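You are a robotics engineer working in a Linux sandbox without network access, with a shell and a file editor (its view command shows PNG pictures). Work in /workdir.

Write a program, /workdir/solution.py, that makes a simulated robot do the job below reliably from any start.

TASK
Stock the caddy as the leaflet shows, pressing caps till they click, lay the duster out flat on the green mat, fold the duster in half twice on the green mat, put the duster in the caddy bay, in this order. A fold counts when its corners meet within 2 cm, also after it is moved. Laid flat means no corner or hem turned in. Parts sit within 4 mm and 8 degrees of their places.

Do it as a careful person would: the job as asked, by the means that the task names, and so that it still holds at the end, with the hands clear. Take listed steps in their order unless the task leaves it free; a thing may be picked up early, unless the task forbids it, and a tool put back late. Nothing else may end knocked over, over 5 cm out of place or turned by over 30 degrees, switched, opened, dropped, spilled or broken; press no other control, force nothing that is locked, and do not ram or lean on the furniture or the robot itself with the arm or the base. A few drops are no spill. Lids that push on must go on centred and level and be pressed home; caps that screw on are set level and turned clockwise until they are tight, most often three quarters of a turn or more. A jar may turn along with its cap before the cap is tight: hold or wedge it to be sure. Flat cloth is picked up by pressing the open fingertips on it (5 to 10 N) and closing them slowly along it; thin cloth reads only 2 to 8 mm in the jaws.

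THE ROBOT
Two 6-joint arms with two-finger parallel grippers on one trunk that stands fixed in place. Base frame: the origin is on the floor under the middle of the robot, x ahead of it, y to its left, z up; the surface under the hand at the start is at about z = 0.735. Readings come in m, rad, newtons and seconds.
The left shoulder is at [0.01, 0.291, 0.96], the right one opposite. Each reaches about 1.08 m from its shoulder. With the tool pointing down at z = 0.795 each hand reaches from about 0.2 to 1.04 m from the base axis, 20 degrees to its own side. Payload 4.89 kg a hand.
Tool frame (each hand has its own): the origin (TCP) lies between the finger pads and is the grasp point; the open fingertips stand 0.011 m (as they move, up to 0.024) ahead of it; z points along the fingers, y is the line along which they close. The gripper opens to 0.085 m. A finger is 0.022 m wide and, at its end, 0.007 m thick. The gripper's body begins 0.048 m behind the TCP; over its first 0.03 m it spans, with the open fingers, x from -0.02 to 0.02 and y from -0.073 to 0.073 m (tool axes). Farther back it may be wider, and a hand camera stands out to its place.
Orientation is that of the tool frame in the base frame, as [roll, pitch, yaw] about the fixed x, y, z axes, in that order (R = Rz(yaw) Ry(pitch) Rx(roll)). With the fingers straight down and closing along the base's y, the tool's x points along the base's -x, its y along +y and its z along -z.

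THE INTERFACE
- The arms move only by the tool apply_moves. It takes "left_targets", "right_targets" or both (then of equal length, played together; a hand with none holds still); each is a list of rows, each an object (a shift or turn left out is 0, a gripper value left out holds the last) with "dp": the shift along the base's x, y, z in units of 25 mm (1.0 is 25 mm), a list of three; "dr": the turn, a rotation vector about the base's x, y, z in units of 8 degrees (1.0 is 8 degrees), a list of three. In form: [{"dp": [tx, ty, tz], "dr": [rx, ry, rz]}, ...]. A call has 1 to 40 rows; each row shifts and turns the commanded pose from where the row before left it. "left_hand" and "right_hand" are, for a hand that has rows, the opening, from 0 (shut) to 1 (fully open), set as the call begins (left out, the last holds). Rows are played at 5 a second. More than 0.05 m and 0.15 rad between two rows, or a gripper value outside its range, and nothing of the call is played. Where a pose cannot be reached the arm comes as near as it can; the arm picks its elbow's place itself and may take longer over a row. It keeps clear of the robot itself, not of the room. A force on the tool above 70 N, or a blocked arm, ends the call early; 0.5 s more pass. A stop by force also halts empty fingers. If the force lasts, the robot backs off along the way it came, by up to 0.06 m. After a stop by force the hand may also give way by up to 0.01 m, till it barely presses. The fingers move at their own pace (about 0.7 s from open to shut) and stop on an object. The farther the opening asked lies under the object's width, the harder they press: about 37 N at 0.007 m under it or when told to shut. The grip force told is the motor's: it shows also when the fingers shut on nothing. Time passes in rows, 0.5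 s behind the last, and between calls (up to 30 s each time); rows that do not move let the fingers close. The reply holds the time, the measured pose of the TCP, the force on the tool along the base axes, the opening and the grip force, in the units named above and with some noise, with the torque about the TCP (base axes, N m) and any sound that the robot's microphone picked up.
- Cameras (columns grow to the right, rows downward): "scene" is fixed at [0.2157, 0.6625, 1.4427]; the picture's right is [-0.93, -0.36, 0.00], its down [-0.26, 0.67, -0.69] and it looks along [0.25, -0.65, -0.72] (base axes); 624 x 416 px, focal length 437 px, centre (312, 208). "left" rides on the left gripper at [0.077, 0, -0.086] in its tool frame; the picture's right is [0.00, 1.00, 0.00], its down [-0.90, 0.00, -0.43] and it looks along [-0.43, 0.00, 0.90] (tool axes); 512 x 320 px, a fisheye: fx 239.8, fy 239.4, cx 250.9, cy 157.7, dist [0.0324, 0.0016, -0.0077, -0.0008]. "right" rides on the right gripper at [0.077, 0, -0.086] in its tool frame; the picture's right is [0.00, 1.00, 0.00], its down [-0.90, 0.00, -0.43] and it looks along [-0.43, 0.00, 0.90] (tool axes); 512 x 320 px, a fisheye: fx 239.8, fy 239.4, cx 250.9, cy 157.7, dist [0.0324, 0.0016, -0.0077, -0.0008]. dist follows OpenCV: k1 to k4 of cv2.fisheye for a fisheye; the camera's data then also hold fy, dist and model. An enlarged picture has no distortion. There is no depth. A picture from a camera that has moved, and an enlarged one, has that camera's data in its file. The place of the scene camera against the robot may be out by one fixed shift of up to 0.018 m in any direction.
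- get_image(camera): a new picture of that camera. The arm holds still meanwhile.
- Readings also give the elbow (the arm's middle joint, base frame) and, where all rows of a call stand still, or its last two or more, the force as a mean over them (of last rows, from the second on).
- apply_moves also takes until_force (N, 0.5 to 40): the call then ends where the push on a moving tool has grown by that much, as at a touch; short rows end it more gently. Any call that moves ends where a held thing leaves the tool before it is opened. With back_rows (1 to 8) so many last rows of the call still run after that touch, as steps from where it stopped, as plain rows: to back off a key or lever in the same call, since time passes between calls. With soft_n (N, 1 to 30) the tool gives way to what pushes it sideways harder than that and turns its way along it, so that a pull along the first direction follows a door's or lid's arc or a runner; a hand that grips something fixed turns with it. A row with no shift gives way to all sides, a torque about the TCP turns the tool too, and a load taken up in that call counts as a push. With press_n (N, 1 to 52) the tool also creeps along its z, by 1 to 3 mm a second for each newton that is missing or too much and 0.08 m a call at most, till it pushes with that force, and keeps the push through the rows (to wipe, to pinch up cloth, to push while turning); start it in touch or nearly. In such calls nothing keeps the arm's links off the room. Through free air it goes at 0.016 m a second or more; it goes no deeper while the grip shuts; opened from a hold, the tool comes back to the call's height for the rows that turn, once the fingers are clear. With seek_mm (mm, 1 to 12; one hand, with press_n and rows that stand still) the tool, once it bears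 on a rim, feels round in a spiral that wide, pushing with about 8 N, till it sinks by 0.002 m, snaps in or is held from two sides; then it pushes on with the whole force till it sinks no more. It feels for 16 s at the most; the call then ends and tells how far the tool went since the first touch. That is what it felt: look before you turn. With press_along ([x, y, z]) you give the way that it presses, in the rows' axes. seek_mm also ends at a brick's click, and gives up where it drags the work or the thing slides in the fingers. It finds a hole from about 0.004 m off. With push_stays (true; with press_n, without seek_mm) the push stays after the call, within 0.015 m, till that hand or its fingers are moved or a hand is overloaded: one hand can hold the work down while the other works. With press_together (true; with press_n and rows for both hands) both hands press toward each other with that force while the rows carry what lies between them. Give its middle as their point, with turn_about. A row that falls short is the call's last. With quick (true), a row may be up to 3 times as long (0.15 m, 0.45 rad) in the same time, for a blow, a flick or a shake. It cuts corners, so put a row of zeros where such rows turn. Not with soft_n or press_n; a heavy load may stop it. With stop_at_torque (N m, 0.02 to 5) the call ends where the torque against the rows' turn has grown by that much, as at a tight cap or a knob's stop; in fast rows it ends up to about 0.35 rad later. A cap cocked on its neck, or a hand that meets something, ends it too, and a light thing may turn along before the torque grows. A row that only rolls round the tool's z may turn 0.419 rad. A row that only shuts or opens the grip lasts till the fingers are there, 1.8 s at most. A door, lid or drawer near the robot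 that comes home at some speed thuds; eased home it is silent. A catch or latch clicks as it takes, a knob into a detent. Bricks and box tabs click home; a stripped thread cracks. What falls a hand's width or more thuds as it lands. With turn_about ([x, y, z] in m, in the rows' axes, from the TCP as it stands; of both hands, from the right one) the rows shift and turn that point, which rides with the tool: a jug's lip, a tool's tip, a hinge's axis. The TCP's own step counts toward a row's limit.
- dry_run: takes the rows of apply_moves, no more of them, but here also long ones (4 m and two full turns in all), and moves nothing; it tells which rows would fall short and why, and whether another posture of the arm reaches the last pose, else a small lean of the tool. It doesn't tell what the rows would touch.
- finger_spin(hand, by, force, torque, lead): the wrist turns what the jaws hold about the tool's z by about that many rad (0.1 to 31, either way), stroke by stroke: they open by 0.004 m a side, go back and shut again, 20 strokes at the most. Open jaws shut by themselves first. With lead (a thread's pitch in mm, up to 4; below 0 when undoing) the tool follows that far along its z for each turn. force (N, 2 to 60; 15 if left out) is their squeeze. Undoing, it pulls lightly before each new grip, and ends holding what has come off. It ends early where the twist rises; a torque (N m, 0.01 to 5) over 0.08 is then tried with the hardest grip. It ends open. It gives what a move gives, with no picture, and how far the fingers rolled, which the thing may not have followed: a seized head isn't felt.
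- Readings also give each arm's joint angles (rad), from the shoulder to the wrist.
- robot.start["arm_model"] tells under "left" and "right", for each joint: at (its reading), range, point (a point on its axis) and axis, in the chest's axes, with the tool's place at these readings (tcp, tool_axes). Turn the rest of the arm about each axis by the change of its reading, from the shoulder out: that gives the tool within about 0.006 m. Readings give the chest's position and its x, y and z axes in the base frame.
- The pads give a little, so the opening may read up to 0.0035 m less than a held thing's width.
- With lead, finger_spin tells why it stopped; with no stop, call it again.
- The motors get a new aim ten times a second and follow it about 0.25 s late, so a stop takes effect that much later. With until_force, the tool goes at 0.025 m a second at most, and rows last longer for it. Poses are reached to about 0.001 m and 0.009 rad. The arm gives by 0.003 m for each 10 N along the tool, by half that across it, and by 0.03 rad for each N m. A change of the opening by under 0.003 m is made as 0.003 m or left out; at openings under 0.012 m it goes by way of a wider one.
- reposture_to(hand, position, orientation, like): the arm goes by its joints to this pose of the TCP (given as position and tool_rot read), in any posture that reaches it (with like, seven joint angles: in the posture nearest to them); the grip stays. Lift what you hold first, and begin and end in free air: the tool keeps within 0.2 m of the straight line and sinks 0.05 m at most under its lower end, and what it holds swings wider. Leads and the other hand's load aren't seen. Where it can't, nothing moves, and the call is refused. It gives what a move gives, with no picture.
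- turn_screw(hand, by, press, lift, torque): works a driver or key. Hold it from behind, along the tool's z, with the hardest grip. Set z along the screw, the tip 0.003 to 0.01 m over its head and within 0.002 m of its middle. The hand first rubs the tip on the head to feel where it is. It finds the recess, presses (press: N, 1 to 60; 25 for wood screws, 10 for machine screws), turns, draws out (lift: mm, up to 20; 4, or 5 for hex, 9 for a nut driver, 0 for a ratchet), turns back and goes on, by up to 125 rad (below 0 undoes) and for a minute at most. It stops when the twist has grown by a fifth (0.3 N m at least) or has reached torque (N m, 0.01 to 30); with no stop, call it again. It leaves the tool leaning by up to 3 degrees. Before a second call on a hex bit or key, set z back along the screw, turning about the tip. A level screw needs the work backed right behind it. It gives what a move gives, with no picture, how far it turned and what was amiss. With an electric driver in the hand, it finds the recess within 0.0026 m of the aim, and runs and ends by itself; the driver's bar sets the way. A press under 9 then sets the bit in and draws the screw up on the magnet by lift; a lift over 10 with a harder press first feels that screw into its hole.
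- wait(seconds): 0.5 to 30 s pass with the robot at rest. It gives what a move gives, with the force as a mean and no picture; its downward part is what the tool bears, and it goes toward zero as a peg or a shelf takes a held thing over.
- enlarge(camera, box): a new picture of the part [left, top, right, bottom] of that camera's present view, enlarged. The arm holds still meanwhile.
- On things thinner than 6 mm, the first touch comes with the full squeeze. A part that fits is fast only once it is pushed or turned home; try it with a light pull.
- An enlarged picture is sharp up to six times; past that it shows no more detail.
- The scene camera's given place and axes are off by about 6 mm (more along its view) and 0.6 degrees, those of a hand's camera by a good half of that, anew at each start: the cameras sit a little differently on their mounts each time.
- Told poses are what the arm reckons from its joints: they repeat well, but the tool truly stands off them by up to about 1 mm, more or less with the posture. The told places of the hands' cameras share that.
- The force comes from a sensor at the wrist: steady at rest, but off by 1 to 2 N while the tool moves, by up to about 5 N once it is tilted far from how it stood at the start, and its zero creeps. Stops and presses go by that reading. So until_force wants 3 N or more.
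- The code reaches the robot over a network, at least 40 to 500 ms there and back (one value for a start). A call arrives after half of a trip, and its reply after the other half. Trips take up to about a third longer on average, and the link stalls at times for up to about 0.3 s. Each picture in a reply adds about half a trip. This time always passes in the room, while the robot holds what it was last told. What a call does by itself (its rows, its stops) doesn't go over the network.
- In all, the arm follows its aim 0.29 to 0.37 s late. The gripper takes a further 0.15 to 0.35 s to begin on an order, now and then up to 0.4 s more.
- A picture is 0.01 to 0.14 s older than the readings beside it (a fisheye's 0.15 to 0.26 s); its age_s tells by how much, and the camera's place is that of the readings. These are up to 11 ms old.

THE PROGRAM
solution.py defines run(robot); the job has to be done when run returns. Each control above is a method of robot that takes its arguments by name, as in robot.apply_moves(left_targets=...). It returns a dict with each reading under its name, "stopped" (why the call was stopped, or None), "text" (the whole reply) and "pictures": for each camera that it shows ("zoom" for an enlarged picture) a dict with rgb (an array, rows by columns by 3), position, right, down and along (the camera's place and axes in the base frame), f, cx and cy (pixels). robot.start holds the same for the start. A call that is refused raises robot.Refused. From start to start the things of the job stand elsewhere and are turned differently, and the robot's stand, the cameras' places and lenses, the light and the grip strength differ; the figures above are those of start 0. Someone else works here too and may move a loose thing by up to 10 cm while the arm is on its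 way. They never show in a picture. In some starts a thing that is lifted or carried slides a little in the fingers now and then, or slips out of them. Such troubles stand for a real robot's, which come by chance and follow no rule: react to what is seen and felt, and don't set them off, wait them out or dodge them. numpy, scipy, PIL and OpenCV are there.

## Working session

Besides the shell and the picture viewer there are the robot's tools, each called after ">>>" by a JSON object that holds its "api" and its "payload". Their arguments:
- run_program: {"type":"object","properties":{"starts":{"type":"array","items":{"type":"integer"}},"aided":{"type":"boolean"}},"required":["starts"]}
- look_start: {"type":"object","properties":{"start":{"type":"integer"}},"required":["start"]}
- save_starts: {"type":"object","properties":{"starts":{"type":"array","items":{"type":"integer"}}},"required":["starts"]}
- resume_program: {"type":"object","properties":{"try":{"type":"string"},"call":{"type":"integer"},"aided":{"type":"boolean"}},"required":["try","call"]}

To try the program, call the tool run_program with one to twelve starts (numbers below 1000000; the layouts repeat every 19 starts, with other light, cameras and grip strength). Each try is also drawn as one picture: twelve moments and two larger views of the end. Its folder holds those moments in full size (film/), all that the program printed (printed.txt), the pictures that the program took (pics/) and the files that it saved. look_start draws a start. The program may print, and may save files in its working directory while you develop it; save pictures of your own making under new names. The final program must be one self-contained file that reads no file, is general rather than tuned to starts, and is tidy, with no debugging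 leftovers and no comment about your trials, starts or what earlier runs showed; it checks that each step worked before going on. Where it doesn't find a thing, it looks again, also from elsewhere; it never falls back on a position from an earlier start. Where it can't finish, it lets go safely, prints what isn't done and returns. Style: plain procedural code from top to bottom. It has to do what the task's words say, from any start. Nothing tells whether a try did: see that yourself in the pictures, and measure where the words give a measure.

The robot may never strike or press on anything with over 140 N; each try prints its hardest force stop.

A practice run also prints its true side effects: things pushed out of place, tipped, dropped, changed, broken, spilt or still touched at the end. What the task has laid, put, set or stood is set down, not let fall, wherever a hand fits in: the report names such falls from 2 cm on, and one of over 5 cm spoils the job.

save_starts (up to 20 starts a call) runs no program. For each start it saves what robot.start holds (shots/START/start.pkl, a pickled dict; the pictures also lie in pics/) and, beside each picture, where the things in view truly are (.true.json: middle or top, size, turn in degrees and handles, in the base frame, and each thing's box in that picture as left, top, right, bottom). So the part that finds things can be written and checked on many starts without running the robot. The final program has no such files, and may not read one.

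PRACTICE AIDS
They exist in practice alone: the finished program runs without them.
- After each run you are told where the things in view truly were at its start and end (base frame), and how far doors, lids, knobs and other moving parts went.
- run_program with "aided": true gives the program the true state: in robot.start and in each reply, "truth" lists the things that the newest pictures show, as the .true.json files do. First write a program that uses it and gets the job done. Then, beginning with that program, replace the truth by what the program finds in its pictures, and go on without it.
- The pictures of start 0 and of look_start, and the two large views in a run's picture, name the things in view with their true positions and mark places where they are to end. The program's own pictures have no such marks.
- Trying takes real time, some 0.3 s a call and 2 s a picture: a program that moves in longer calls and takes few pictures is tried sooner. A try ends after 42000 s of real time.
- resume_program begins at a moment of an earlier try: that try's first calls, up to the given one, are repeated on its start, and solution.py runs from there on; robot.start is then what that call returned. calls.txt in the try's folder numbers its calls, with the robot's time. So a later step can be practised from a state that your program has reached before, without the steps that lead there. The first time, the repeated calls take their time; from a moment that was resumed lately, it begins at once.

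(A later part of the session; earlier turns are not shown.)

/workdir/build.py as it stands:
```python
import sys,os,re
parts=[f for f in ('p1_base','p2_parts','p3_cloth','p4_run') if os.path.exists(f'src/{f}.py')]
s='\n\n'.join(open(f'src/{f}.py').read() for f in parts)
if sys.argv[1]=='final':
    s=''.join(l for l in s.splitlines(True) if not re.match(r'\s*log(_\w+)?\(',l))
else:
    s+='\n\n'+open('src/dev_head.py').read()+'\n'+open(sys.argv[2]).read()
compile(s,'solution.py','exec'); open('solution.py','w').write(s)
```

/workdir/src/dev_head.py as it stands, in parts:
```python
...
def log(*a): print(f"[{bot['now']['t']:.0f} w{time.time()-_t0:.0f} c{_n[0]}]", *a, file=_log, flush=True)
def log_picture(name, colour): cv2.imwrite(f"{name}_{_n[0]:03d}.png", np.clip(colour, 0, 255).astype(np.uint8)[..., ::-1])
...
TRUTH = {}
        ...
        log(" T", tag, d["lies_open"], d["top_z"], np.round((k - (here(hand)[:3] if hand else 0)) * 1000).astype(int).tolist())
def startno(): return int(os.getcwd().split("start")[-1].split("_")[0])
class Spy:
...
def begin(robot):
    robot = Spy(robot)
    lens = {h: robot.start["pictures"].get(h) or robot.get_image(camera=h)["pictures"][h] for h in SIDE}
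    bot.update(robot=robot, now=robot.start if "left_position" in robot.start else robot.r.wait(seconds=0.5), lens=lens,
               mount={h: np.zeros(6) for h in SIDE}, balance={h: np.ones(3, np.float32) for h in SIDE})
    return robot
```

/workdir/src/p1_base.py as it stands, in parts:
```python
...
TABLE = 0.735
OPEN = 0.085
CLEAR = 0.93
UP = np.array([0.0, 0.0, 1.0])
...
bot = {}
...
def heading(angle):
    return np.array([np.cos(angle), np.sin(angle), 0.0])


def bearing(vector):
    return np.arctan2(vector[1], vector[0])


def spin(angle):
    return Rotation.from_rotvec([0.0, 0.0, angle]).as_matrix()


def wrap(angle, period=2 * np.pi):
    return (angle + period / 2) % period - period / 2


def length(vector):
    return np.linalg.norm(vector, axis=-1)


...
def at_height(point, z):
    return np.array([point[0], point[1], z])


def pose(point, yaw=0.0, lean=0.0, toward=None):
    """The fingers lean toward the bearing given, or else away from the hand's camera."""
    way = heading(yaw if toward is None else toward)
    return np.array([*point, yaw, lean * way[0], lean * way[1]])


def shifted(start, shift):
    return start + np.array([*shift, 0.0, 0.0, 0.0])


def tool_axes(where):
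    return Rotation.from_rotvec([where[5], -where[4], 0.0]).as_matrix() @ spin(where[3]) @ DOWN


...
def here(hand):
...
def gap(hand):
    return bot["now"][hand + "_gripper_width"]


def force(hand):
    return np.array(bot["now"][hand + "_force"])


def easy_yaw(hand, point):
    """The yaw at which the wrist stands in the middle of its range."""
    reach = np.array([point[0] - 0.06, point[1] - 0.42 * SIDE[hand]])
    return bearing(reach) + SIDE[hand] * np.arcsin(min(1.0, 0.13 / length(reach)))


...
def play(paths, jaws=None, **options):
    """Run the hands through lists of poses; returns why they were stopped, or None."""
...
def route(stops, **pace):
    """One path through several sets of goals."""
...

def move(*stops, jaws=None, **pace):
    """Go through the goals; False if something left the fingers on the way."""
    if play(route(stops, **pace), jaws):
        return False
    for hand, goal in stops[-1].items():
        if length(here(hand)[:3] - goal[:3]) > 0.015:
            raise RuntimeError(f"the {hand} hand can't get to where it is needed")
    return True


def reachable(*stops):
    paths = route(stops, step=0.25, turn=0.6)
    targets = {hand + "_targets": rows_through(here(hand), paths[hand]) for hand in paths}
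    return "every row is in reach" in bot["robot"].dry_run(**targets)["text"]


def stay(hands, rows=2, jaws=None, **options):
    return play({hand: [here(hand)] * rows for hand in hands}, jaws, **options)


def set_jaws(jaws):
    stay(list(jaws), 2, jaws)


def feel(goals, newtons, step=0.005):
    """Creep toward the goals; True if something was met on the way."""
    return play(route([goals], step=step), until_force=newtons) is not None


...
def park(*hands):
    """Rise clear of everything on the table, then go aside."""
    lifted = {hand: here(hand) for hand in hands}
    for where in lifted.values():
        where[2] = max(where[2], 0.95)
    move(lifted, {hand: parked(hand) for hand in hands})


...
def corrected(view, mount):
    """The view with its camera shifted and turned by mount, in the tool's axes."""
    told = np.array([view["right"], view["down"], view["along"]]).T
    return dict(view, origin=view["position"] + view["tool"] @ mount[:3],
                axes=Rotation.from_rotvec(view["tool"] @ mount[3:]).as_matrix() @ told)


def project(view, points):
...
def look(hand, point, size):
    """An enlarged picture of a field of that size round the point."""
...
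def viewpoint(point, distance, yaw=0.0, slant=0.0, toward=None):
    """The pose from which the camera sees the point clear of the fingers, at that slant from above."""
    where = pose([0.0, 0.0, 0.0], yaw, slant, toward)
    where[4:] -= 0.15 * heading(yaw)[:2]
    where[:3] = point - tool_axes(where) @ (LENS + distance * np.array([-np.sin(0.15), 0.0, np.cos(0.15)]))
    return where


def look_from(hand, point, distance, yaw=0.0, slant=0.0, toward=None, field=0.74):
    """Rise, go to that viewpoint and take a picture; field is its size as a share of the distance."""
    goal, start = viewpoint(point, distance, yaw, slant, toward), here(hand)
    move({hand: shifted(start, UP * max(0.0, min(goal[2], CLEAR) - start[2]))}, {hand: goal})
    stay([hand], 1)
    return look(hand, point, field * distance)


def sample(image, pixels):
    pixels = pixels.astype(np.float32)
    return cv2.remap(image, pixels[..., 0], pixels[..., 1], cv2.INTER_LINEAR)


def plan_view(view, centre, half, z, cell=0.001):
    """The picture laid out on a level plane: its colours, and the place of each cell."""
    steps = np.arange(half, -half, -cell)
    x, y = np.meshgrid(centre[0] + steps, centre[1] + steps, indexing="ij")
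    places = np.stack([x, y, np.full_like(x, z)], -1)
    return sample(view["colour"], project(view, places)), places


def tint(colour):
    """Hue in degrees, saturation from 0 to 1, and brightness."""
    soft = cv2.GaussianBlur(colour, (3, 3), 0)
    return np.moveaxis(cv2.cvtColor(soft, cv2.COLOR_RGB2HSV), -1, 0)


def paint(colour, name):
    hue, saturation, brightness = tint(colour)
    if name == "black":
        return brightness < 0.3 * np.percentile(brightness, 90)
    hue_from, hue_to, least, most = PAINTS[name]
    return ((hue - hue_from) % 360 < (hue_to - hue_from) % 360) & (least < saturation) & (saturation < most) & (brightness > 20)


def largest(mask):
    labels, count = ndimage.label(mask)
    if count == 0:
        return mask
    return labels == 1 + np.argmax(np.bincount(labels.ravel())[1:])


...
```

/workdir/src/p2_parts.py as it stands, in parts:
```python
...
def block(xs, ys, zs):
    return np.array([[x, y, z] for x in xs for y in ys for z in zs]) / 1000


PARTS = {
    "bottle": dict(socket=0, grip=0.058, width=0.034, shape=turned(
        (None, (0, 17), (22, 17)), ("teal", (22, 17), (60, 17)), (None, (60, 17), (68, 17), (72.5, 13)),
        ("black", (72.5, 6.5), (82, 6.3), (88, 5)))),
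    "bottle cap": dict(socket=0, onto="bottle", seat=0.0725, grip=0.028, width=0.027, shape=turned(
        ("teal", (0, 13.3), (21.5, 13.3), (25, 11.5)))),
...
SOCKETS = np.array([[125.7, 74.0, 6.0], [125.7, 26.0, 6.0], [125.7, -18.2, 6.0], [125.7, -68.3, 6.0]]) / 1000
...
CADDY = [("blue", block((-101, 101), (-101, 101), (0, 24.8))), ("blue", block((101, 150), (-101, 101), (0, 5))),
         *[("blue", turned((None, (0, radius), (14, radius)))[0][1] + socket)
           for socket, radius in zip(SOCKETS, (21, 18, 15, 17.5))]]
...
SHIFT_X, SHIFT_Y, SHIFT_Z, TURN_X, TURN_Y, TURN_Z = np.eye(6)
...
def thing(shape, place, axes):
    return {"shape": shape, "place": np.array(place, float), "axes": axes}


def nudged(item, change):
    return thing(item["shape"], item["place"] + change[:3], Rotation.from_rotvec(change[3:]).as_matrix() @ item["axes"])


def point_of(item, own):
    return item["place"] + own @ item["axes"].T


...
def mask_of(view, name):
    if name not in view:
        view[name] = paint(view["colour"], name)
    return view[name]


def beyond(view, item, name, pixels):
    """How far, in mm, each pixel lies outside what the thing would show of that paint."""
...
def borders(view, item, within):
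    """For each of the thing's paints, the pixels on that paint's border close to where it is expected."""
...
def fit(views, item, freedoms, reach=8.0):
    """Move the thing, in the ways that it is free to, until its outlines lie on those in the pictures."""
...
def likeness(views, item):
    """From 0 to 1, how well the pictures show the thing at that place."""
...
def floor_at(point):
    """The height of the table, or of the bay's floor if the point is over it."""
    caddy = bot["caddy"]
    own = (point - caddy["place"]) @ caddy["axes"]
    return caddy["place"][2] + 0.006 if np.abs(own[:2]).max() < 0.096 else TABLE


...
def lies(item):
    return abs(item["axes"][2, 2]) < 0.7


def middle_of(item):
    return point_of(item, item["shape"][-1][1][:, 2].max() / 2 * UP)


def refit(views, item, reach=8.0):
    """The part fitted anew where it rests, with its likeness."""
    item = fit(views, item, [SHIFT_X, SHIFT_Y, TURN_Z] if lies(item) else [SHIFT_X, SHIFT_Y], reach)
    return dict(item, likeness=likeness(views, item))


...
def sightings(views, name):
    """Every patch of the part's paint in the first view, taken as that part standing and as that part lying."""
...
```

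```bash
cd /workdir && cat >> src/p2_parts.py <<'EOF'


# ---------------------------------------------------------------- finding the caddy and the parts

def locate_caddy(hand):
    """Look for the caddy from high up; its lettering tells which end is the bay."""
    for x, y in ((0.48, -0.05), (0.50, -0.25), (0.50, 0.15), (0.65, -0.10)):
        spot = np.array([x, y, TABLE])
        if not reachable({hand: viewpoint(spot, 0.55, 0.0, 0.15)}):
            continue
        colour, places = plan_view(look_from(hand, spot, 0.55, 0.0, 0.15, field=1.5), spot, 0.33, TABLE + 0.015, 0.003)
        blue = largest(ndimage.binary_opening(paint(colour, "blue"), iterations=2))
        if blue.sum() < 1000:
            continue
        spot = places[blue].mean(0)
        view = look_from(hand, spot, 0.48, easy_yaw(hand, spot), 0.1)
        colour, places = plan_view(view, spot, 0.22, TABLE + 0.02, 0.002)
        blue = largest(ndimage.binary_opening(paint(colour, "blue"), iterations=2))
        if blue.sum() < 5000:
            continue
        centre, sides, angle = cv2.minAreaRect((places[blue][:, :2] * 1000).astype(np.float32))
        way = np.radians(angle) + (np.pi / 2 if sides[1] > sides[0] else 0.0)
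        ends = [thing(CADDY, at_height(np.array(centre) / 1000, TABLE + 0.001) - 0.0245 * heading(w), spin(w))
                for w in (way, way + np.pi)]
        letters = np.array([[[u, v, 0.006] for u in np.arange(-0.01, 0.01, 0.001) for v in np.arange(-0.03, 0.03, 0.001)]])
        caddy = min(ends, key=lambda end: sample(mask_of(view, "blue").astype(np.uint8),
                                                 project(view, point_of(end, letters))).sum())
        caddy = fit([view], caddy, [SHIFT_X, SHIFT_Y, TURN_Z], 16.0)
        log("caddy", caddy["place"].round(4), likeness([view], caddy))
        if likeness([view], caddy) > 0.75:
            bot["caddy"] = caddy
            return view
    raise RuntimeError("the caddy is not to be seen")


def calibrate(hand):
    """Find the camera's colour cast, and how it sits on the hand, from several looks at the caddy."""
    views = [locate_caddy(hand)]
    blue = np.median(views[0]["colour"][mask_of(views[0], "blue")], axis=0)
    bot["balance"][hand] = (np.array([0.737, 1.0, 1.328]) * blue[1] / blue).astype(np.float32)
    caddy = bot["caddy"]
    for swing, aside in ((-1.4, 0.06), (-0.4, -0.07), (0.4, 0.07), (1.4, -0.06)):
        yaw = easy_yaw(hand, caddy["place"]) + swing
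        spot = point_of(caddy, np.array([0.025, 0.0, 0.0])) + aside * heading(yaw + np.pi / 2) - 0.03 * heading(yaw)
        views.append(look_from(hand, spot, 0.30, yaw, 0.25, field=1.5))
    spread = np.array([0.003] * 3 + [0.006] * 3 + [0.02, 0.02, 0.0, 0.008, 0.008, 0.2])
    change = np.zeros(12)
    for within in (14.0, 5.0, 2.0):
        seen = [borders(corrected(view, change[:6]), nudged(caddy, change[6:]), within)[0][1] for view in views]

        def misses(amounts):
            moved = nudged(caddy, (amounts * spread)[6:])
            return np.concatenate([0.3 * amounts, *(beyond(corrected(view, (amounts * spread)[:6]), moved, "blue", pixels)
                                                    for view, pixels in zip(views, seen))])

        best = least_squares(misses, change / np.maximum(spread, 1e-9), loss="cauchy", f_scale=within / 4, max_nfev=15)
        change = best.x * spread
    log("calibrated", hand, (change * 1000).round(1), np.median(np.abs(best.fun)).round(2))
    bot["mount"][hand], bot["caddy"] = change[:6], nudged(caddy, change[6:])


def track_caddy(view):
    """Fit the caddy anew; False if it is no longer about where it was."""
    caddy = fit([view], bot["caddy"], [SHIFT_X, SHIFT_Y, TURN_Z], 10.0)
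    near = len(borders(view, caddy, 1.2)[0][1]) * agreement(view, caddy)
    bot["caddy"] = caddy
    return near


def agreement(view, item):
    return 1
EOF
python3 - <<'EOF'
s=open('/workdir/src/p2_parts.py').read()
a=s.index('def track_caddy(')
s=s[:a]+'''def track_caddy(view):
    """Fit the caddy anew; False if the picture's blue does not keep to its outline."""
    caddy = fit([view], bot["caddy"], [SHIFT_X, SHIFT_Y, TURN_Z], 10.0)
    pixels = np.argwhere(largest(mask_of(view, "blue")))[::40, ::-1].astype(float)
    if len(pixels) < 200:
        return False
    off = beyond(view, caddy, "blue", pixels)
    log("track", ((caddy["place"] - bot["caddy"]["place"]) * 1000).round(1), (off > 2).mean().round(3), (np.abs(off) < 2).mean().round(3))
    if (off > 2).mean() > 0.015 or (np.abs(off) < 2).mean() < 0.01:
        return False
    bot["caddy"] = caddy
    return True


def socket_point(name, height=0.0):
    return point_of(bot["caddy"], SOCKETS[PARTS[name]["socket"]] + height * UP)


def inspect(name, spot):
    """Look at a spot from aslant and from above; the part if it is there, and the view from above."""
    yaw = easy_yaw("right", spot)
    views = [look_from("right", spot, 0.30, yaw, 0.5, field=0.5), look_from("right", spot, 0.33, yaw)]
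    rivals = [other for other in PARTS if PARTS[other]["socket"] == PARTS[name]["socket"] and other not in bot["stocked"]]
    found = [(item["likeness"] - 0.02 * lies(item), other, item) for other in rivals for item in sightings(views, other)
             if length((middle_of(item) - spot)[:2]) < 0.035]
    log("inspect", name, [(other, lies(item), round(merit, 2)) for merit, other, item in found])
    merit, other, item = max(found, key=lambda entry: entry[0], default=(0.0, None, None))
    return (item, views[1]) if other == name and merit > 0.5 else None


def find(name, guess=None):
    """Find a loose part: at the guess, then in the pictures at hand, then in new ones from all round."""
    found = guess is not None and inspect(name, guess)
    if found:
        return found
    lookouts = [(0.55, -0.30, 0.3), (0.38, -0.16, 1.2), (0.72, -0.16, 0.6), (0.72, -0.46, 0.0), (0.38, -0.46, -0.9),
                (0.55, -0.30, -1.2), (0.52, 0.05, 0.9), (0.35, -0.30, 2.0), (0.78, -0.30, 0.3), (0.55, -0.62, -0.5),
                (0.52, 0.25, 1.0), (0.55, -0.10, 2.0)]
    views, tried = list(bot["survey"]), []
    for lookout in [None, *lookouts]:
        if lookout:
            views = [look_from("right", np.array([*lookout[:2], 0.76]), 0.50, lookout[2], 0.55, field=0.85)]
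            bot["survey"] = bot["survey"][-5:] + views
        seen = [(item["likeness"] * (0.55 if lies(item) and name != "brush cap" else 1.0), middle_of(item))
                for view in views for item in sightings([view], name)]
        for merit, spot in sorted(seen, key=lambda entry: -entry[0]):
            taken = tried + [socket_point(other, 0.04) for other in bot["stocked"]]
            if merit < 0.35 or any(length((spot - other)[:2]) < 0.025 for other in taken):
                continue
            tried.append(spot)
            found = reachable({"right": viewpoint(spot, 0.33, easy_yaw("right", spot))}) and inspect(name, spot)
            if found:
                return found
    raise RuntimeError(f"the {name} is not to be found")


def clutter(view, centre, item=None):
    """A blurred plan of what stands round the centre, leaving out the given part."""
    colour, places = plan_view(view, centre, 0.3, TABLE + 0.01, 0.003)
    _, saturation, brightness = tint(colour)
    level = np.log(brightness + 10)
    edges = ndimage.maximum_filter(level, 3) - ndimage.minimum_filter(level, 3) > 0.25
    mat = ndimage.binary_dilation(paint(colour, "mat"), iterations=2)
    busy = (edges | (saturation > 0.45) | paint(colour, "blue") | paint(colour, "black")) & ~mat
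    busy &= ndimage.binary_erosion(brightness > 0, iterations=2)
    if item:
        whole = dict(item, shape=[("any", points) for _, points in item["shape"]])
        busy &= beyond(view, whole, "any", project(view, places).reshape(-1, 2)).reshape(busy.shape) > 7
    log_picture("clutter", colour * (1 - 0.6 * busy[..., None]))
    return ndimage.gaussian_filter(busy.astype(np.float32), 2.5), places[0, 0]


def crowding(plan, where, opening):
    """How much of the clutter lies under the low parts of a hand at that pose."""
    busy, corner = plan
    reach = opening * 500
    hand = np.vstack([block((-11, 0, 11), (-reach - 10, -reach, reach, reach + 10), (20, 0)),
                      block((-20, 0, 20), (-70, -55, -40, 40, 55, 70), (-48,)),
                      block((40, 60, 80, 100), (-22, 0, 22), (-66,)), block((-40, 0, 40), (-40, 0, 40), (-110, -150))])
    points = where[:3] + hand @ tool_axes(where).T
    lowness = np.clip((TABLE + 0.13 - points[:, 2]) / 0.1, 0, 1) ** 2
    return lowness @ ndimage.map_coordinates(busy, ((corner - points)[:, :2] / 0.003).T, order=1)


# ---------------------------------------------------------------- stocking the caddy

def grasp(name, item, plan):
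    """Close the right hand on the part from above and lift it; returns how it sits in the tool's axes."""
    part = PARTS[name]
    opening = min(OPEN, part["width"] + 0.026)

    def grip_at(item, yaw):
        if lies(item):
            return pose(middle_of(item) + 0.015 * UP, yaw)
        return pose(at_height(item["place"], floor_at(item["place"]) + part["grip"]), yaw)

    easy = easy_yaw("right", item["place"])
    turns = np.arange(-2.2, 2.21, 0.2)
    if lies(item):
        turns = [turn for turn in wrap(bearing(item["axes"][:, 2]) - easy + np.array([0.0, np.pi])) if abs(turn) < 2.7]
    yaw = easy + min(turns, key=lambda turn: crowding(plan, grip_at(item, easy + turn), opening) + 0.02 * abs(turn))
    move({"right": pose(at_height(grip_at(item, yaw), 0.90), yaw)}, jaws={"right": opening})
    stay(["right"], 1)
    item = refit([look("right", middle_of(item), 0.13)], item)
    log("hover", name, round(item["likeness"], 2), "yaw", round(yaw - easy, 1), "crowd", crowding(plan, grip_at(item, yaw), opening).round(2))
    log_error(name, item)
    if item["likeness"] < 0.5:
        return None
    if lies(item):
        yaw += wrap(bearing(item["axes"][:, 2]) - yaw, np.pi)
    goal = grip_at(item, yaw)
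    move({"right": pose(at_height(goal, goal[2] + (0.9 - goal[2]) * 0.7), yaw)}, step=0.02)
    there = not feel({"right": goal}, 5) and refit([look("right", middle_of(item), 0.12)], item)
    log("down", there and (round(there["likeness"], 2), ((there["place"] - item["place"]) * 1000).round(1)))
    if there and there["likeness"] > 0.45 and length(there["place"] - item["place"]) < 0.004:
        set_jaws({"right": part["width"] - 0.005})
        log("gripped", gap("right"), bot["now"]["right_grip_force"])
        if abs(gap("right") - part["width"]) < 0.0045:
            start = here("right")
            axes = tool_axes(start)
            own = thing(item["shape"], (item["place"] - start[:3]) @ axes * [1, 0, 1], axes.T @ item["axes"])
            if move({"right": pose(at_height(start, start[2] + 0.02), yaw)},
                    {"right": pose(at_height(start, start[2] + 0.135), yaw)}, step=0.03):
                return own
            return None
    set_jaws({"right": opening})
    move({"right": pose(at_height(here("right"), CLEAR), yaw)})
    return None


def in_hand(own, where=None):
    where = here("right") if where is None else where
    axes = tool_axes(where)
    return thing(own["shape"], where[:3] + axes @ own["place"], axes @ own["axes"])


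def check_hold(own):
    """Look at what the hand holds; how it sits now, or None if it is gone."""
    held, start = in_hand(own), here("right")
    axes = tool_axes(start)
    view = look("right", middle_of(held), 0.12)
    freedoms = [[*axes[:, 0], 0, 0, 0], [*axes[:, 2], 0, 0, 0], [0, 0, 0, *axes[:, 1]]]
    fitted = fit([view], held, freedoms, 10.0)
    log("hold", round(likeness([view], held), 2), round(likeness([view], fitted), 2), ((middle_of(fitted) - middle_of(held)) @ axes * 1000).round(1), np.degrees(Rotation.from_matrix(fitted["axes"] @ held["axes"].T).as_rotvec() @ axes[:, 1]).round(1), gap("right"))
    return own


def pose_to_set(own, point, yaw):
    """The pose at which the held part stands upright with its foot at the point."""
    axis = own["axes"][:, 2]
    where = pose([0.0, 0.0, 0.0], yaw, np.arctan2(-axis[0], -axis[2]))
    where[:3] = point - in_hand(own, where)["place"]
    return where


def release(width):
    set_jaws({"right": width + 0.016})
    start = here("right")
    move({"right": shifted(start, 0.05 * UP)}, {"right": pose(at_height(start, CLEAR), start[3])}, step=0.03)


def clear_spot():
    """A free place on the table, and a yaw, for turning a part over."""
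    centre = np.array([0.50, -0.30, TABLE])
    plan = clutter(look_from("right", centre, 0.55, 0.0), centre)
    spots = [(centre + [x, y, 0.025], yaw) for x in np.arange(-0.08, 0.1, 0.02) for y in np.arange(-0.08, 0.1, 0.02)
             for yaw in (-1.2, -0.6, 0.6, 1.2, 1.8)]
    spots.sort(key=lambda spot: sum(crowding(plan, pose(*spot, lean), width)
                                    for lean in (-0.8, 0.0, 0.8) for width in (0.0, OPEN)))
    return spots


def stand_up(name, own, spots):
    """Lay the held part down in a free place, grip it aslant and give it a quarter turn."""
    part = PARTS[name]
    sense = -1 if own["axes"][0, 2] > 0.7 else 1
    middle = middle_of(own)

    def leaning(spot, yaw, lean):
        where = pose([0.0, 0.0, 0.0], yaw, sense * lean)
        where[:3] = spot - 0.015 * tool_axes(where)[:, 2]
        return where

    spot, yaw = next((spot, yaw) for spot, yaw in spots
                     if reachable(*({"right": leaning(spot + rise * UP, yaw, lean)}
                                    for rise, lean in ((0.15, 0.0), (0.0, -np.pi / 4), (0.05, np.pi / 4)))))
    if not move({"right": pose(at_height(spot, 0.90), yaw)}, {"right": pose(spot + 0.045 * UP, yaw)}):
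        return spot
    feel({"right": pose(at_height(spot, TABLE + 0.02), yaw)}, 4)
    spot = at_height(spot, here("right")[2] - middle[2] + 0.001)
    log("laid", spot.round(4), force("right"), sense)
    set_jaws({"right": part["width"] + 0.008})
    move(*({"right": leaning(spot, yaw, lean)} for lean in -np.pi / 4 * np.arange(1, 5) / 4), turn=0.1)
    log("leant", force("right"))
    set_jaws({"right": part["width"] - 0.005})
    log("regrip", gap("right"))
    tall = own["shape"][-1][1][:, 2].max()
    raised = at_height(spot, TABLE + tall / 2 + 0.025)
    if move({"right": leaning(raised, yaw, -np.pi / 4)},
            *({"right": leaning(raised, yaw, lean)} for lean in np.pi / 4 * np.arange(-2, 3) / 2), turn=0.1):
        feel({"right": leaning(at_height(spot, TABLE + 0.008), yaw, np.pi / 4)}, 4)
    log("stood", here("right")[2].round(4), force("right"))
    set_jaws({"right": part["width"] + 0.02})
    move({"right": shifted(here("right"), 0.04 * UP - 0.04 * tool_axes(here("right"))[:, 2])},
         {"right": pose(at_height(spot, CLEAR), yaw)}, step=0.03)
    return spot


def open_end_first(item):
    """The lying cap with its axis pointing away from the end that shows the dark bore."""
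    middle, easy = middle_of(item), easy_yaw("right", item["place"])
    flipped = thing(item["shape"], 2 * middle - item["place"], spin(np.pi) @ item["axes"])
    best = (0.0, item)
    for facing, other in ((item, flipped), (flipped, item)):
        toward = bearing(facing["axes"][:, 2])
        if best[0] > 0.8 or not reachable({"right": viewpoint(middle, 0.3, easy, 0.6, toward)}):
            continue
        view = look_from("right", middle, 0.3, easy, 0.6, toward, 0.35)
        facing = refit([view], facing)
        disc = np.array([[[x, y, 0.0] for x in (-0.004, -0.002, 0.0, 0.002) for y in (-0.003, 0.0, 0.003)]])
        end, side = [np.median(sample(view["colour"], project(view, points)).max(-1))
                     for points in (point_of(facing, disc), middle + 0.013 * UP + disc)]
        log("end", round(facing["likeness"], 2), round(end / side, 2))
        best = max(best, (facing["likeness"], facing if end < 0.52 * side else other), key=lambda entry: entry[0])
    return best[1]


def pick_up(name):
    """Get the part into the right hand, upright; returns how it sits there."""
    guess = None
    for _ in range(8):
        item, view = find(name, guess)
        guess = middle_of(item)
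        plan = clutter(view, guess, item)
        if lies(item) and "onto" in PARTS[name]:
            item = open_end_first(item)
        spots = clear_spot() if lies(item) else None
        own = grasp(name, item, plan)
        if own and spots:
            guess = stand_up(name, own, spots)
        elif own:
            return own
    raise RuntimeError(f"the {name} can't be picked up")


def row_yaw():
    """A yaw at which the fingers close across the row of sockets."""
    easy = easy_yaw("right", bot["caddy"]["place"])
    return easy + wrap(bearing(bot["caddy"]["axes"][:, 1]) - easy, np.pi)


def put_in(name, own):
    part = PARTS[name]
    seat = part.get("seat", 0.0)
    for _ in range(3):
        over = pose_to_set(own, at_height(socket_point(name), 0.875), row_yaw())
        if not move({"right": pose(at_height(here("right"), over[2]), here("right")[3])}, {"right": over}):
            return False
        stay(["right"], 1)
        if track_caddy(look("right", bot["caddy"]["place"], 1.0)):
            break
        locate_caddy("right")
    own = check_hold(own)
    log_caddy(name)
    goal = pose_to_set(own, socket_point(name, seat), row_yaw())
    move({"right": shifted(goal, (0.045 if seat else 0.03) * UP)}, step=0.03)
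    feel({"right": shifted(goal, -0.012 * UP)}, 6)
    log("touch", ((here("right") - goal)[:3] * 1000).round(1), force("right"))
    if seat:
        for n in (10, 20, 30, 40):
            stay(["right"], 5, press_n=n)
            log("press", n, ((here("right") - goal)[:3] * 1000).round(1), force("right"))
            if "click" in bot["now"]["text"]:
                break
    elif here("right")[2] - goal[2] > 0.006:
        stay(["right"], 3, press_n=10, seek_mm=4)
        log("seek", ((here("right") - goal)[:3] * 1000).round(1), force("right"))
    release(part["width"])
    return True


def stock_caddy():
    for name in PARTS:
        for _ in range(3):
            if put_in(name, pick_up(name)):
                break
        bot["stocked"].append(name)
        log_placed(name)
'''
open('/workdir/src/p2_parts.py','w').write(s)
s=open('/workdir/src/dev_head.py').read()
s=s.replace('def startno()','''TN = {'bottle':'cleaner bottle','tube':'swab tube','brush':'dusting brush','blower':'air blower'}
def log_error(name, item):
    t = TRUTH.get(TN.get(name, name))
    if t: log(" T err", ((middle_of(item) - t["centre"]) * 1000).round(1), t["tilt"])
def log_caddy(name):
    t = TRUTH.get("caddy bay")
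    if t: log(" T caddy", ((bot["caddy"]["place"] - t["top"]) * 1000).round(1)[:2], np.degrees(wrap(bearing(bot["caddy"]["axes"][:, 0]) - np.radians(t["yaw"] + 90))).round(1))
def log_placed(name):
    if not TRUTH: return
    bot["robot"].get_image(camera="right"); t = TRUTH.get(TN.get(name, name))
    log(" T placed", name, ((np.array(t["centre"]) - socket_point(name)) @ bot["caddy"]["axes"] * 1000).round(1), t["tilt"])
def startno()''').replace('mount={h','survey=[], stocked=[], mount={h')
open('/workdir/src/dev_head.py','w').write(s)
EOF
cat > src/m_stock.py <<'EOF'
def run(robot):
    robot = begin(robot); robot.get_image(camera="scene")
    try:
        park("left", "right")
        calibrate("right")
        stock_caddy()
    except Exception:
        log(traceback.format_exc()[-600:])
EOF
python3 build.py dev src/m_stock.py
```

```text
(no output)
```

>>> {"api": "run_program", "payload": {"starts": [0,7], "aided": true}}

```text
start 0: the program ran to its end; ended at 111 s after 75 calls; force stops 0; side effects: none; picture: runs/014_start0/film.png
truly, at the start (base frame, m): cleaning caddy middle [0.417, -0.156, 0.748], turned -88.0 degrees; cleaner bottle middle [0.706, -0.31, 0.779], turned -120.0 degrees; swab tube middle [0.391, -0.35, 0.77], turned -94.0 degrees; dusting brush middle [0.513, -0.306, 0.775], turned -5.0 degrees; air blower middle [0.398, -0.481, 0.787], turned 50.0 degrees; bottle cap middle [0.591, -0.359, 0.747], turned 0.0 degrees; tube cap middle [0.521, -0.357, 0.745], turned -156.0 degrees; brush cap middle [0.323, -0.324, 0.749], turned 140.0 degrees; duster middle [0.694, -0.178, 0.755], its own corners [[0.612, -0.231, 0.739], [0.607, -0.146, 0.741], [0.744, -0.201, 0.755], [0.746, -0.27, 0.736]], 21% lying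 open; green mat top [0.458, 0.171, 0.737], turned -86.0 degrees; caddy bay top [0.393, -0.156, 0.741], turned -88.0 degrees; radio housing middle [0.563, -0.574, 0.795], turned -86.0 degrees; short antenna middle [0.628, -0.499, 0.784], turned 94.0 degrees; channel knob middle [0.46, -0.531, 0.745], turned 94.0 degrees; antenna holder middle [0.628, -0.499, 0.747], turned -86.0 degrees; volume knob middle [0.435, -0.612, 0.743], turned 94.0 degrees
truly, at the end (base frame, m): cleaning caddy middle [0.417, -0.156, 0.748], turned -88.0 degrees; cleaner bottle middle [0.516, -0.078, 0.785], turned -89.0 degrees; swab tube middle [0.391, -0.35, 0.77], turned -94.0 degrees; dusting brush middle [0.513, -0.306, 0.775], turned -5.0 degrees; air blower middle [0.398, -0.481, 0.787], turned 50.0 degrees; bottle cap middle [0.516, -0.078, 0.827], turned 70.0 degrees; tube cap middle [0.521, -0.357, 0.745], turned -156.0 degrees; brush cap middle [0.323, -0.324, 0.749], turned 140.0 degrees; duster middle [0.694, -0.178, 0.755], its own corners [[0.612, -0.231, 0.739], [0.607, -0.146, 0.741], [0.744, -0.201, 0.755], [0.746, -0.27, 0.736]], 21% lying open; green mat top [0.458, 0.171, 0.737], turned -86.0 degrees; caddy bay top [0.393, -0.157, 0.741], turned -88.0 degrees; red tape gun middle [0.407, 0.482, 0.764], turned 14.0 degrees; leaflet middle [0.796, 0.153, 0.868], turned -86.0 degrees; spares carton right top flap middle [0.468, 0.703, 0.74], turned to -0.0 degrees (shut 90.0, open 0.0); spares carton right wall middle [0.378, 0.697, 0.74], turned to 2.0 degrees (shut 90.0, open 0.0); spares carton back top flap middle [0.47, 0.738, 0.747], turned to 0.0 degrees (shut 90.0, open 0.0)
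truly, parts that move: spares carton right top flap turns from 90 (shut) to 0 (open) degrees: -0 at the start, -0 to -0 on the way, -0 at the end; spares carton right wall turns from 90 (shut) to 0 (open) degrees: 2 at the start, 2 to 2 on the way, 2 at the end; spares carton back top flap turns from 90 (shut) to 0 (open) degrees: 0 at the start, 0 to 0 on the way, 0 at the end; spares carton back wall turns from 90 (shut) to 0 (open) degrees: 178 at the start, 178 to 178 on the way, 178 at the end

start 7: the program ran to its end; ended at 323 s after 175 calls; force stops 0; side effects: none; picture: runs/014_start7/film.png
truly, at the start (base frame, m): cleaning caddy middle [0.384, -0.002, 0.749], turned -139.0 degrees; cleaner bottle middle [0.674, -0.213, 0.779], turned -175.0 degrees; swab tube middle [0.334, -0.25, 0.77], turned 103.0 degrees; dusting brush middle [0.44, -0.383, 0.775], turned 88.0 degrees; air blower middle [0.49, -0.305, 0.787], turned -16.0 degrees; bottle cap middle [0.261, -0.252, 0.747], turned 122.0 degrees; tube cap middle [0.351, -0.376, 0.745], turned 124.0 degrees; brush cap middle [0.694, -0.37, 0.749], turned 123.0 degrees; duster middle [0.668, -0.136, 0.751], its own corners [[0.597, -0.162, 0.736], [0.562, -0.099, 0.748], [0.751, -0.135, 0.736], [0.731, -0.206, 0.736]], 27% lying open; green mat top [0.455, 0.22, 0.737], turned -91.0 degrees; caddy bay top [0.368, 0.016, 0.742], turned -139.0 degrees; short antenna middle [0.564, -0.463, 0.784], turned 89.0 degrees; antenna holder middle [0.564, -0.463, 0.747], turned -91.0 degrees; radio housing middle [0.493, -0.531, 0.795], turned -91.0 degrees; leaflet middle [0.787, 0.184, 0.868], turned -90.0 degrees; channel knob middle [0.394, -0.479, 0.745], turned 89.0 degrees
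truly, at the end (base frame, m): cleaning caddy middle [0.38, -0.001, 0.749], turned -139.0 degrees; cleaner bottle middle [0.502, -0.028, 0.785], turned -37.0 degrees; swab tube middle [0.334, -0.25, 0.77], turned 103.0 degrees; dusting brush middle [0.44, -0.383, 0.775], turned 88.0 degrees; air blower middle [0.49, -0.305, 0.787], turned -16.0 degrees; bottle cap middle [0.261, -0.252, 0.747], turned 122.0 degrees; tube cap middle [0.351, -0.376, 0.745], turned 124.0 degrees; brush cap middle [0.694, -0.37, 0.749], turned 123.0 degrees; duster middle [0.668, -0.136, 0.751], its own corners [[0.597, -0.162, 0.736], [0.562, -0.099, 0.748], [0.751, -0.135, 0.736], [0.731, -0.206, 0.736]], 27% lying open; green mat top [0.455, 0.22, 0.737], turned -91.0 degrees; caddy bay top [0.364, 0.018, 0.742], turned -139.0 degrees; channel knob middle [0.394, -0.479, 0.745], turned 89.0 degrees; red tape gun middle [0.432, 0.535, 0.764], turned 9.0 degrees; volume knob middle [0.362, -0.558, 0.743], turned 89.0 degrees; radio housing middle [0.493, -0.531, 0.795], turned -91.0 degrees; short antenna middle [0.564, -0.463, 0.784], turned 89.0 degrees
truly, parts that move: spares carton right wall turns from 90 (shut) to 0 (open) degrees: 2 at the start, 2 to 2 on the way, 2 at the end; spares carton right top flap turns from 90 (shut) to 0 (open) degrees: -0 at the start, -0 to -0 on the way, -0 at the end; spares carton back wall turns from 90 (shut) to 0 (open) degrees: 178 at the start, 178 to 178 on the way, 178 at the end; spares carton back top flap turns from 90 (shut) to 0 (open) degrees: 0 at the start, 0 to 0 on the way, 0 at the end
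```

```bash
cd /workdir && for s in 0 7; do cut -c1-210 runs/014_start$s/log.txt | sed 's/np.False_/U/g; s/np.True_/L/g; s/np.float64//g' | head -48; echo; done
```

```text
[11 w13 c9] caddy [ 0.3897 -0.1561  0.736 ] 0.9586776859504132
[27 w34 c21] calibrated right [ 0.9  0.  -6.4  0.4 -9.4  4.7  2.7 -0.6 -0.   6.   5.4 -5.7] 0.44
[41 w52 c31] inspect bottle [('bottle', U, (0.73)), ('bottle', L, (0.16)), ('bottle cap', U, (0.24)), ('bottle cap', L, (0.21))]
[46 w56 c34] hover bottle 0.66 yaw 1.0 crowd 0.0
[46 w56 c34]  T err [-1.   1.7  0. ] 0
[51 w61 c37] down ((0.79), array([0.7, 0.8, 0. ]))
[54 w64 c38] gripped 0.0333 17.0
[59 w75 c42] track [-0.5 -0.1  0. ] 0.0 0.037
[59 w76 c43] hold 0.62 0.63 [  1.7   0.  -14.1] -16.6 0.0333
[59 w76 c43]  T caddy [-1.2 -0.8] 0.1
[64 w83 c45] touch [-0.2  0.6 -0.8] [0.4 0.  0.9]
[67 w88 c48]  T placed bottle [-1.   0.5 43.2] 0
[76 w99 c55] inspect bottle cap [('bottle cap', U, (0.9)), ('bottle cap', L, (0.76))]
[80 w103 c58] hover bottle cap 0.85 yaw 0.6 crowd 0.32
[80 w103 c58]  T err [0.2 1.4 0.5] 0
[86 w109 c61] down ((0.9), array([1.3, 0.9, 0. ]))
[89 w112 c62] gripped 0.0267 21.3
[95 w125 c66] track [ 0.  -0.3  0. ] 0.0 0.033
[95 w126 c67] hold 0.81 0.84 [ 2.2  0.  -5.2] 22.9 0.0267
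[95 w126 c67]  T caddy [-1.2 -1.1] 0.3
[99 w133 c69] touch [0.8 0.6 0.2] [0.  0.6 1.9]
[101 w136 c70] press 10 [0.6 0.3 0.1] [0.2 1.9 9.3]
[103 w140 c71] press 20 [ 0.8  0.7 -3.4] [-0.4  0.  15.7]
[105 w144 c72] press 30 [ 1.3  1.1 -7. ] [-3.2  0.7 30. ]
[107 w148 c73] press 40 [ 1.5  1.4 -7.4] [-4.8  0.1 39.5]
[111 w155 c75]  put_in(name, pick_up(name)):
       ~~~~~~^^^^^^^^^^^^^^^^^^^^^
  File "solution.py", line 800, in put_in
    release(part["width"])
    ~~~~~~~^^^^^^^^^^^^^^^
  File "solution.py", line 681, in release
    move({"right": shifted(start, 0.05 * UP)}, {"right": pose(at_height(start, CLEAR), start[3])}, step=0.03)
    ~~~~^^^^^^^^^^^^^^^^^^^^^^^^^^^^^^^^^^^^^^^^^^^^^^^^^^^^^^^^^^^^^^^^^^^^^^^^^^^^^^^^^^^^^^^^^^^^^^^^^^^^^
  File "solution.py", line 157, in move
    raise RuntimeError(f"the {hand} hand can't get to where it is needed")
RuntimeError: the right hand can't get to where it is needed


[12 w14 c9] caddy [0.3683 0.0161 0.736 ] 0.9769539078156313
[31 w40 c21] calibrated right [-1.5 -1.4  2.2 -5.   3.5 -3.1 -0.9  0.7  0.   6.7 12.6  1.8] 0.46
[48 w58 c31] inspect bottle [('bottle', U, (0.67)), ('bottle', L, (0.13)), ('bottle cap', U, (0.2)), ('bottle cap', L, (0.15))]
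[54 w64 c34] hover bottle 0.59 yaw -1.6 crowd 1.32
[54 w64 c34]  T err [0.1 1.8 0. ] 0
[60 w70 c37] down ((0.77), array([-1.4, -0.2,  0. ]))
[63 w73 c38] gripped 0.0332 11.8
[71 w86 c42] track [-0.5 -0.7  0. ] 0.0 0.031
[71 w88 c43] hold 0.84 0.85 [-0.6 -0.  -0.6] -2.1 0.0332
[71 w88 c43]  T caddy [-1.1  0.1] 0.2
[76 w95 c45] touch [ 0.1 -0.  14.1] [-0.1  0.4 -0.6]
[76 w132 c46] TXT the right tool went since the first touch: [-0.005, 0.0013, -0.0061]
[94 w132 c46] seek [-5.1  1.2 -4.9] [ 0.  -0.3  8.6]
[98 w139 c49]  T placed bottle [-4.2 -1.7 45. ] 1
[109 w150 c56] inspect bottle cap []
[118 w165 c64] TXT right hand out of reach, approached as far as the arm can: row 12 (row 12: the arm would meet the robot's body; short by 0.011 m and 0.052 rad)
[128 w171 c69] inspect bottle cap [('bottle cap', U, (0.86)), ('bottle cap', L, (0.75))]
[134 w177 c72] hover bottle cap 0.82 yaw 2.2 crowd 0.37
[134 w177 c72]  T err [-0.1 -0.1  0.5] 0
[136 w181 c74] TXT right hand out of reach, approached as far as the arm can: row 13 (row 13: the arm would meet the robot's body; short by 0.004 m and 0.0 rad)
[140 w182 c75] down ((0.76), array([-5.2,  4.1,  0. ]))
[143 w189 c78] TXT right hand out of reach, approached as far as the arm can: row 20 (row 20: the arm would meet the robot's body; short by 0.003 m and 0.105 rad)
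[153 w196 c83] inspect bottle cap [('bottle cap', U, (0.86)), ('bottle cap', L, (0.76))]
[160 w202 c86] hover bottle cap 0.83 yaw 2.2 crowd 0.27
[160 w202 c86]  T err [ 0.  -0.5  0.5] 0
[162 w206 c88] TXT right hand out of reach, approached as far as the arm can: row 13 (row 13: the arm would meet the robot's body; short by 0.004 m and 0.0 rad)
[165 w207 c89] down ((0.76), array([-5.6,  4.3,  0. ]))
[168 w214 c92] TXT right hand out of reach, approached as far as the arm can: row 20 (row 20: the arm would meet the robot's body; short by 0.002 m and 0.07 rad)
[178 w219 c97] inspect bottle cap [('bottle cap', U, (0.86)), ('bottle cap', L, (0.77))]
[185 w226 c100] hover bottle cap 0.83 yaw 2.2 crowd 0.25
[185 w226 c100]  T err [ 0.2 -0.2  0.5] 0
[187 w230 c102] TXT right hand out of reach, approached as far as the arm can: row 12 (row 12: the arm would meet the robot's body; short by 0.003 m and 0.0 rad)
[190 w231 c103] down ((0.75), array([-5.7,  4.3,  0. ]))
[194 w238 c106] TXT right hand out of reach, approached as far as the arm can: row 20 (row 20: the arm would meet the robot's body; short by 0.002 m and 0.105 rad)
[204 w244 c111] inspect bottle cap [('bottle cap', U, (0.86)), ('bottle cap', L, (0.77))]
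[210 w249 c114] hover bottle cap 0.82 yaw 2.2 crowd 0.22
[210 w249 c114]  T err [ 0.1 -0.1  0.5] 0
[212 w254 c116] TXT right hand out of reach, approached as far as the arm can: row 13 (row 13: the arm would meet the robot's body; short by 0.005 m and 0.0 rad)
[216 w255 c117] down ((0.75), array([-5.8,  4.2,  0. ]))
[219 w262 c120] TXT right hand out of reach, approached as far as the arm can: row 20 (row 20: the arm would meet the robot's body; short by 0.002 m and 0.105 rad)
[229 w271 c125] inspect bottle cap [('bottle cap', U, (0.86)), ('bottle cap', L, (0.76))]
[236 w277 c128] hover bottle cap 0.83 yaw 2.2 crowd 0.28
[236 w277 c128]  T err [-0.3 -0.1  0.5] 0
[238 w281 c130] TXT right hand out of reach, approached as far as the arm can: row 13 (row 13: the arm would meet the robot's body; short by 0.005 m and 0.0 rad)
[242 w282 c131] down ((0.76), array([-5.1,  4.3,  0. ]))
[245 w288 c134] TXT right hand out of reach, approached as far as the arm can: row 20 (row 20: the arm would meet the robot's body; short by 0.002 m and 0.105 rad)
[255 w294 c139] inspect bottle cap [('bottle cap', U, (0.86)), ('bottle cap', L, (0.77))]
[262 w299 c142] hover bottle cap 0.82 yaw 2.2 crowd 0.21
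```

```bash
cd /workdir && sed -n 70,76p runs/014_start0/calls.txt | cut -c1-260; python3 - <<'EOF'
s=open('/workdir/src/p1_base.py').read()
a=s.index('def move('); b=s.index('def reachable(')
s=s[:a]+'''def move(*stops, jaws=None, **pace):
    """Go through the goals; False if something left the fingers on the way."""
    if play(route(stops, **pace), jaws):
        return False
    for _ in range(2):
        if max(length(here(hand)[:3] - goal[:3]) for hand, goal in stops[-1].items()) < 0.015:
            return True
        play(route(stops[-1:], step=0.02))
    raise RuntimeError("a hand can't get to where it is needed")


def settle(hand, goal):
    """Trim away what the arm is left short of a pose."""
    for _ in range(3):
        miss = goal - here(hand)
        log("settle", (miss * 1000).round(1))
        if length(miss[:2]) < 0.0003 and length(miss[4:]) < 0.004:
            break
        play({hand: [goal, goal]})


'''+s[b:]
open('/workdir/src/p1_base.py','w').write(s)
s=open('/workdir/src/p2_parts.py').read().replace('part["width"] - 0.005','part["width"] - 0.008')
open('/workdir/src/p2_parts.py','w').write(s)
EOF
cat > src/m_x.py <<'EOF'
def rd(goal): return ((here("right") - goal)[:3] * 1000).round(1), force("right"), np.array(bot["now"]["right_wrist_torque"]).round(3)
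def run(robot):
    robot = begin(robot); robot.get_image(camera="scene")
    try:
        park("left", "right")
        calibrate("right")
        own = pick_up("bottle")
        over = pose_to_set(own, at_height(socket_point("bottle"), 0.875), row_yaw()); move({"right": over})
        for off in ((0,0),(1.5,0),(-1.5,0),(0,1.5),(0,-1.5),(3,0),(0,-3)):
            move({"right": over}); stay(["right"], 1); track_caddy(look("right", bot["caddy"]["place"], 1.0)); log_caddy("")
            goal = pose_to_set(own, socket_point("bottle"), row_yaw())
            g = shifted(goal, [off[0]/1000, off[1]/1000, 0])
            move({"right": shifted(g, 0.022 * UP)}, step=0.03); settle("right", shifted(g, 0.022 * UP))
            log("off", off, *rd(goal))
            feel({"right": shifted(g, -0.004 * UP)}, 4); log("touch", *rd(goal))
            if here("right")[2] - goal[2] > 0.005:
                stay(["right"], 4, press_n=6); log("p6", *rd(goal))
            if here("right")[2] - goal[2] > 0.005:
                stay(["right"], 6, press_n=12, soft_n=1); log("p12soft", *rd(goal))
            if off == (0,-3): break
            move({"right": shifted(here("right"), 0.03 * UP)})
        if here("right")[2] - goal[2] > 0.005: put_in("bottle", own)
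        else: release(0.034)
        bot["stocked"].append("bottle"); log_placed("bottle")
        own = pick_up("bottle cap")
        over = pose_to_set(own, at_height(socket_point("bottle"), 0.875), row_yaw()); move({"right": over}); track_caddy(look("right", bot["caddy"]["place"], 1.0))
        goal = pose_to_set(own, socket_point("bottle", 0.0725), row_yaw())
        move({"right": shifted(goal, 0.025 * UP)}); feel({"right": shifted(goal, -0.012 * UP)}, 6); log("touch", *rd(goal))
        set_jaws({"right": 0.04}); top = pose(socket_point("bottle", 0.0975 + 0.024), row_yaw())
        move({"right": shifted(top, 0.012 * UP)}); set_jaws({"right": 0.006}); log_placed("bottle cap")
        feel({"right": shifted(top, -0.012 * UP)}, 4); log("touch", *rd(top))
        for n in (10, 20, 30, 40, 50):
            stay(["right"], 5, press_n=n); log("press", n, *rd(top), [k for k in bot["now"] if "sound" in k])
        move({"right": shifted(top, 0.05 * UP)}); log_placed("bottle cap")
    except Exception:
        log(traceback.format_exc()[-600:])
EOF
python3 build.py dev src/m_x.py; cat > lg.sh <<'EOF'
#!/bin/bash
# lg.sh RUNGLOB PATTERN [maxlines]
for d in runs/$1*; do echo "== $d"; grep -E "$2" $d/log.txt | sed -E 's/np.False_/U/g; s/np.True_/L/g; s/np.float(64|32)//g; s/array//g; s/ +/ /g; s/\[ /[/g; s/ \]/]/g; s/^\[([0-9]+) w[0-9]+ (c[0-9]+)\]/\2/' | cut -c1-${W:-170} | tail -${3:-60}; done
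EOF
chmod +x lg.sh
```

```text
70 101.2 s apply_moves
71 103.1 s apply_moves
72 104.9 s apply_moves
73 106.7 s apply_moves
74 109.6 s apply_moves
75 111.3 s apply_moves
```

>>> {"api": "run_program", "payload": {"starts": [3], "aided": true}}

```text
start 3: the program ran to its end; ended at 184 s after 149 calls; force stops 0; side effects: none; picture: runs/015_start3/film.png
truly, at the start (base frame, m): cleaning caddy middle [0.483, -0.076, 0.749], turned -8.0 degrees; cleaner bottle middle [0.679, -0.266, 0.779], turned 90.0 degrees; swab tube middle [0.621, -0.363, 0.77], turned -79.0 degrees; dusting brush middle [0.394, -0.436, 0.775], turned -48.0 degrees; air blower middle [0.46, -0.406, 0.787], turned -134.0 degrees; bottle cap middle [0.475, -0.286, 0.747], turned 101.0 degrees; tube cap middle [0.686, -0.358, 0.745], turned 106.0 degrees; brush cap middle [0.829, -0.255, 0.749], turned -89.0 degrees; duster middle [0.73, -0.116, 0.755], its own corners [[0.672, -0.162, 0.736], [0.645, -0.092, 0.756], [0.816, -0.084, 0.736], [0.798, -0.168, 0.743]], 23% lying open; green mat top [0.505, 0.19, 0.737], turned -84.0 degrees; caddy bay top [0.48, -0.1, 0.742], turned -8.0 degrees; channel knob middle [0.536, -0.51, 0.745], turned 96.0 degrees; radio housing middle [0.641, -0.549, 0.795], turned -84.0 degrees; short antenna middle [0.703, -0.472, 0.784], turned 96.0 degrees; volume knob middle [0.515, -0.593, 0.743], turned 96.0 degrees; antenna holder middle [0.703, -0.472, 0.747], turned -84.0 degrees
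truly, at the end (base frame, m): cleaning caddy middle [0.483, -0.077, 0.749], turned -8.0 degrees; cleaner bottle middle [0.424, 0.032, 0.787], turned 78.0 degrees; swab tube middle [0.621, -0.363, 0.77], turned -79.0 degrees; dusting brush middle [0.394, -0.436, 0.775], turned -48.0 degrees; air blower middle [0.46, -0.406, 0.787], turned -134.0 degrees; bottle cap middle [0.424, 0.032, 0.828], turned 39.0 degrees; tube cap middle [0.686, -0.358, 0.745], turned 106.0 degrees; brush cap middle [0.829, -0.255, 0.749], turned -89.0 degrees; duster middle [0.73, -0.116, 0.755], its own corners [[0.672, -0.162, 0.736], [0.645, -0.092, 0.756], [0.816, -0.084, 0.736], [0.798, -0.168, 0.743]], 23% lying open; green mat top [0.505, 0.19, 0.737], turned -84.0 degrees; caddy bay top [0.48, -0.101, 0.742], turned -8.0 degrees; red tape gun middle [0.441, 0.499, 0.764], turned 16.0 degrees; spares carton right wall middle [0.403, 0.712, 0.74], turned to 2.0 degrees (shut 90.0, open 0.0); spares carton right top flap middle [0.493, 0.722, 0.74], turned to -0.0 degrees (shut 90.0, open 0.0); spares carton back wall middle [0.4, 0.747, 0.747], turned to 178.0 degrees (shut 90.0, open 0.0); spares carton back top flap middle [0.493, 0.758, 0.747], turned to 0.0 degrees (shut 90.0, open 0.0)
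truly, parts that move: spares carton right wall turns from 90 (shut) to 0 (open) degrees: 2 at the start, 2 to 2 on the way, 2 at the end; spares carton right top flap turns from 90 (shut) to 0 (open) degrees: -0 at the start, -0 to -0 on the way, -0 at the end; spares carton back wall turns from 90 (shut) to 0 (open) degrees: 178 at the start, 178 to 178 on the way, 178 at the end; spares carton back top flap turns from 90 (shut) to 0 (open) degrees: 0 at the start, 0 to 0 on the way, 0 at the end
```

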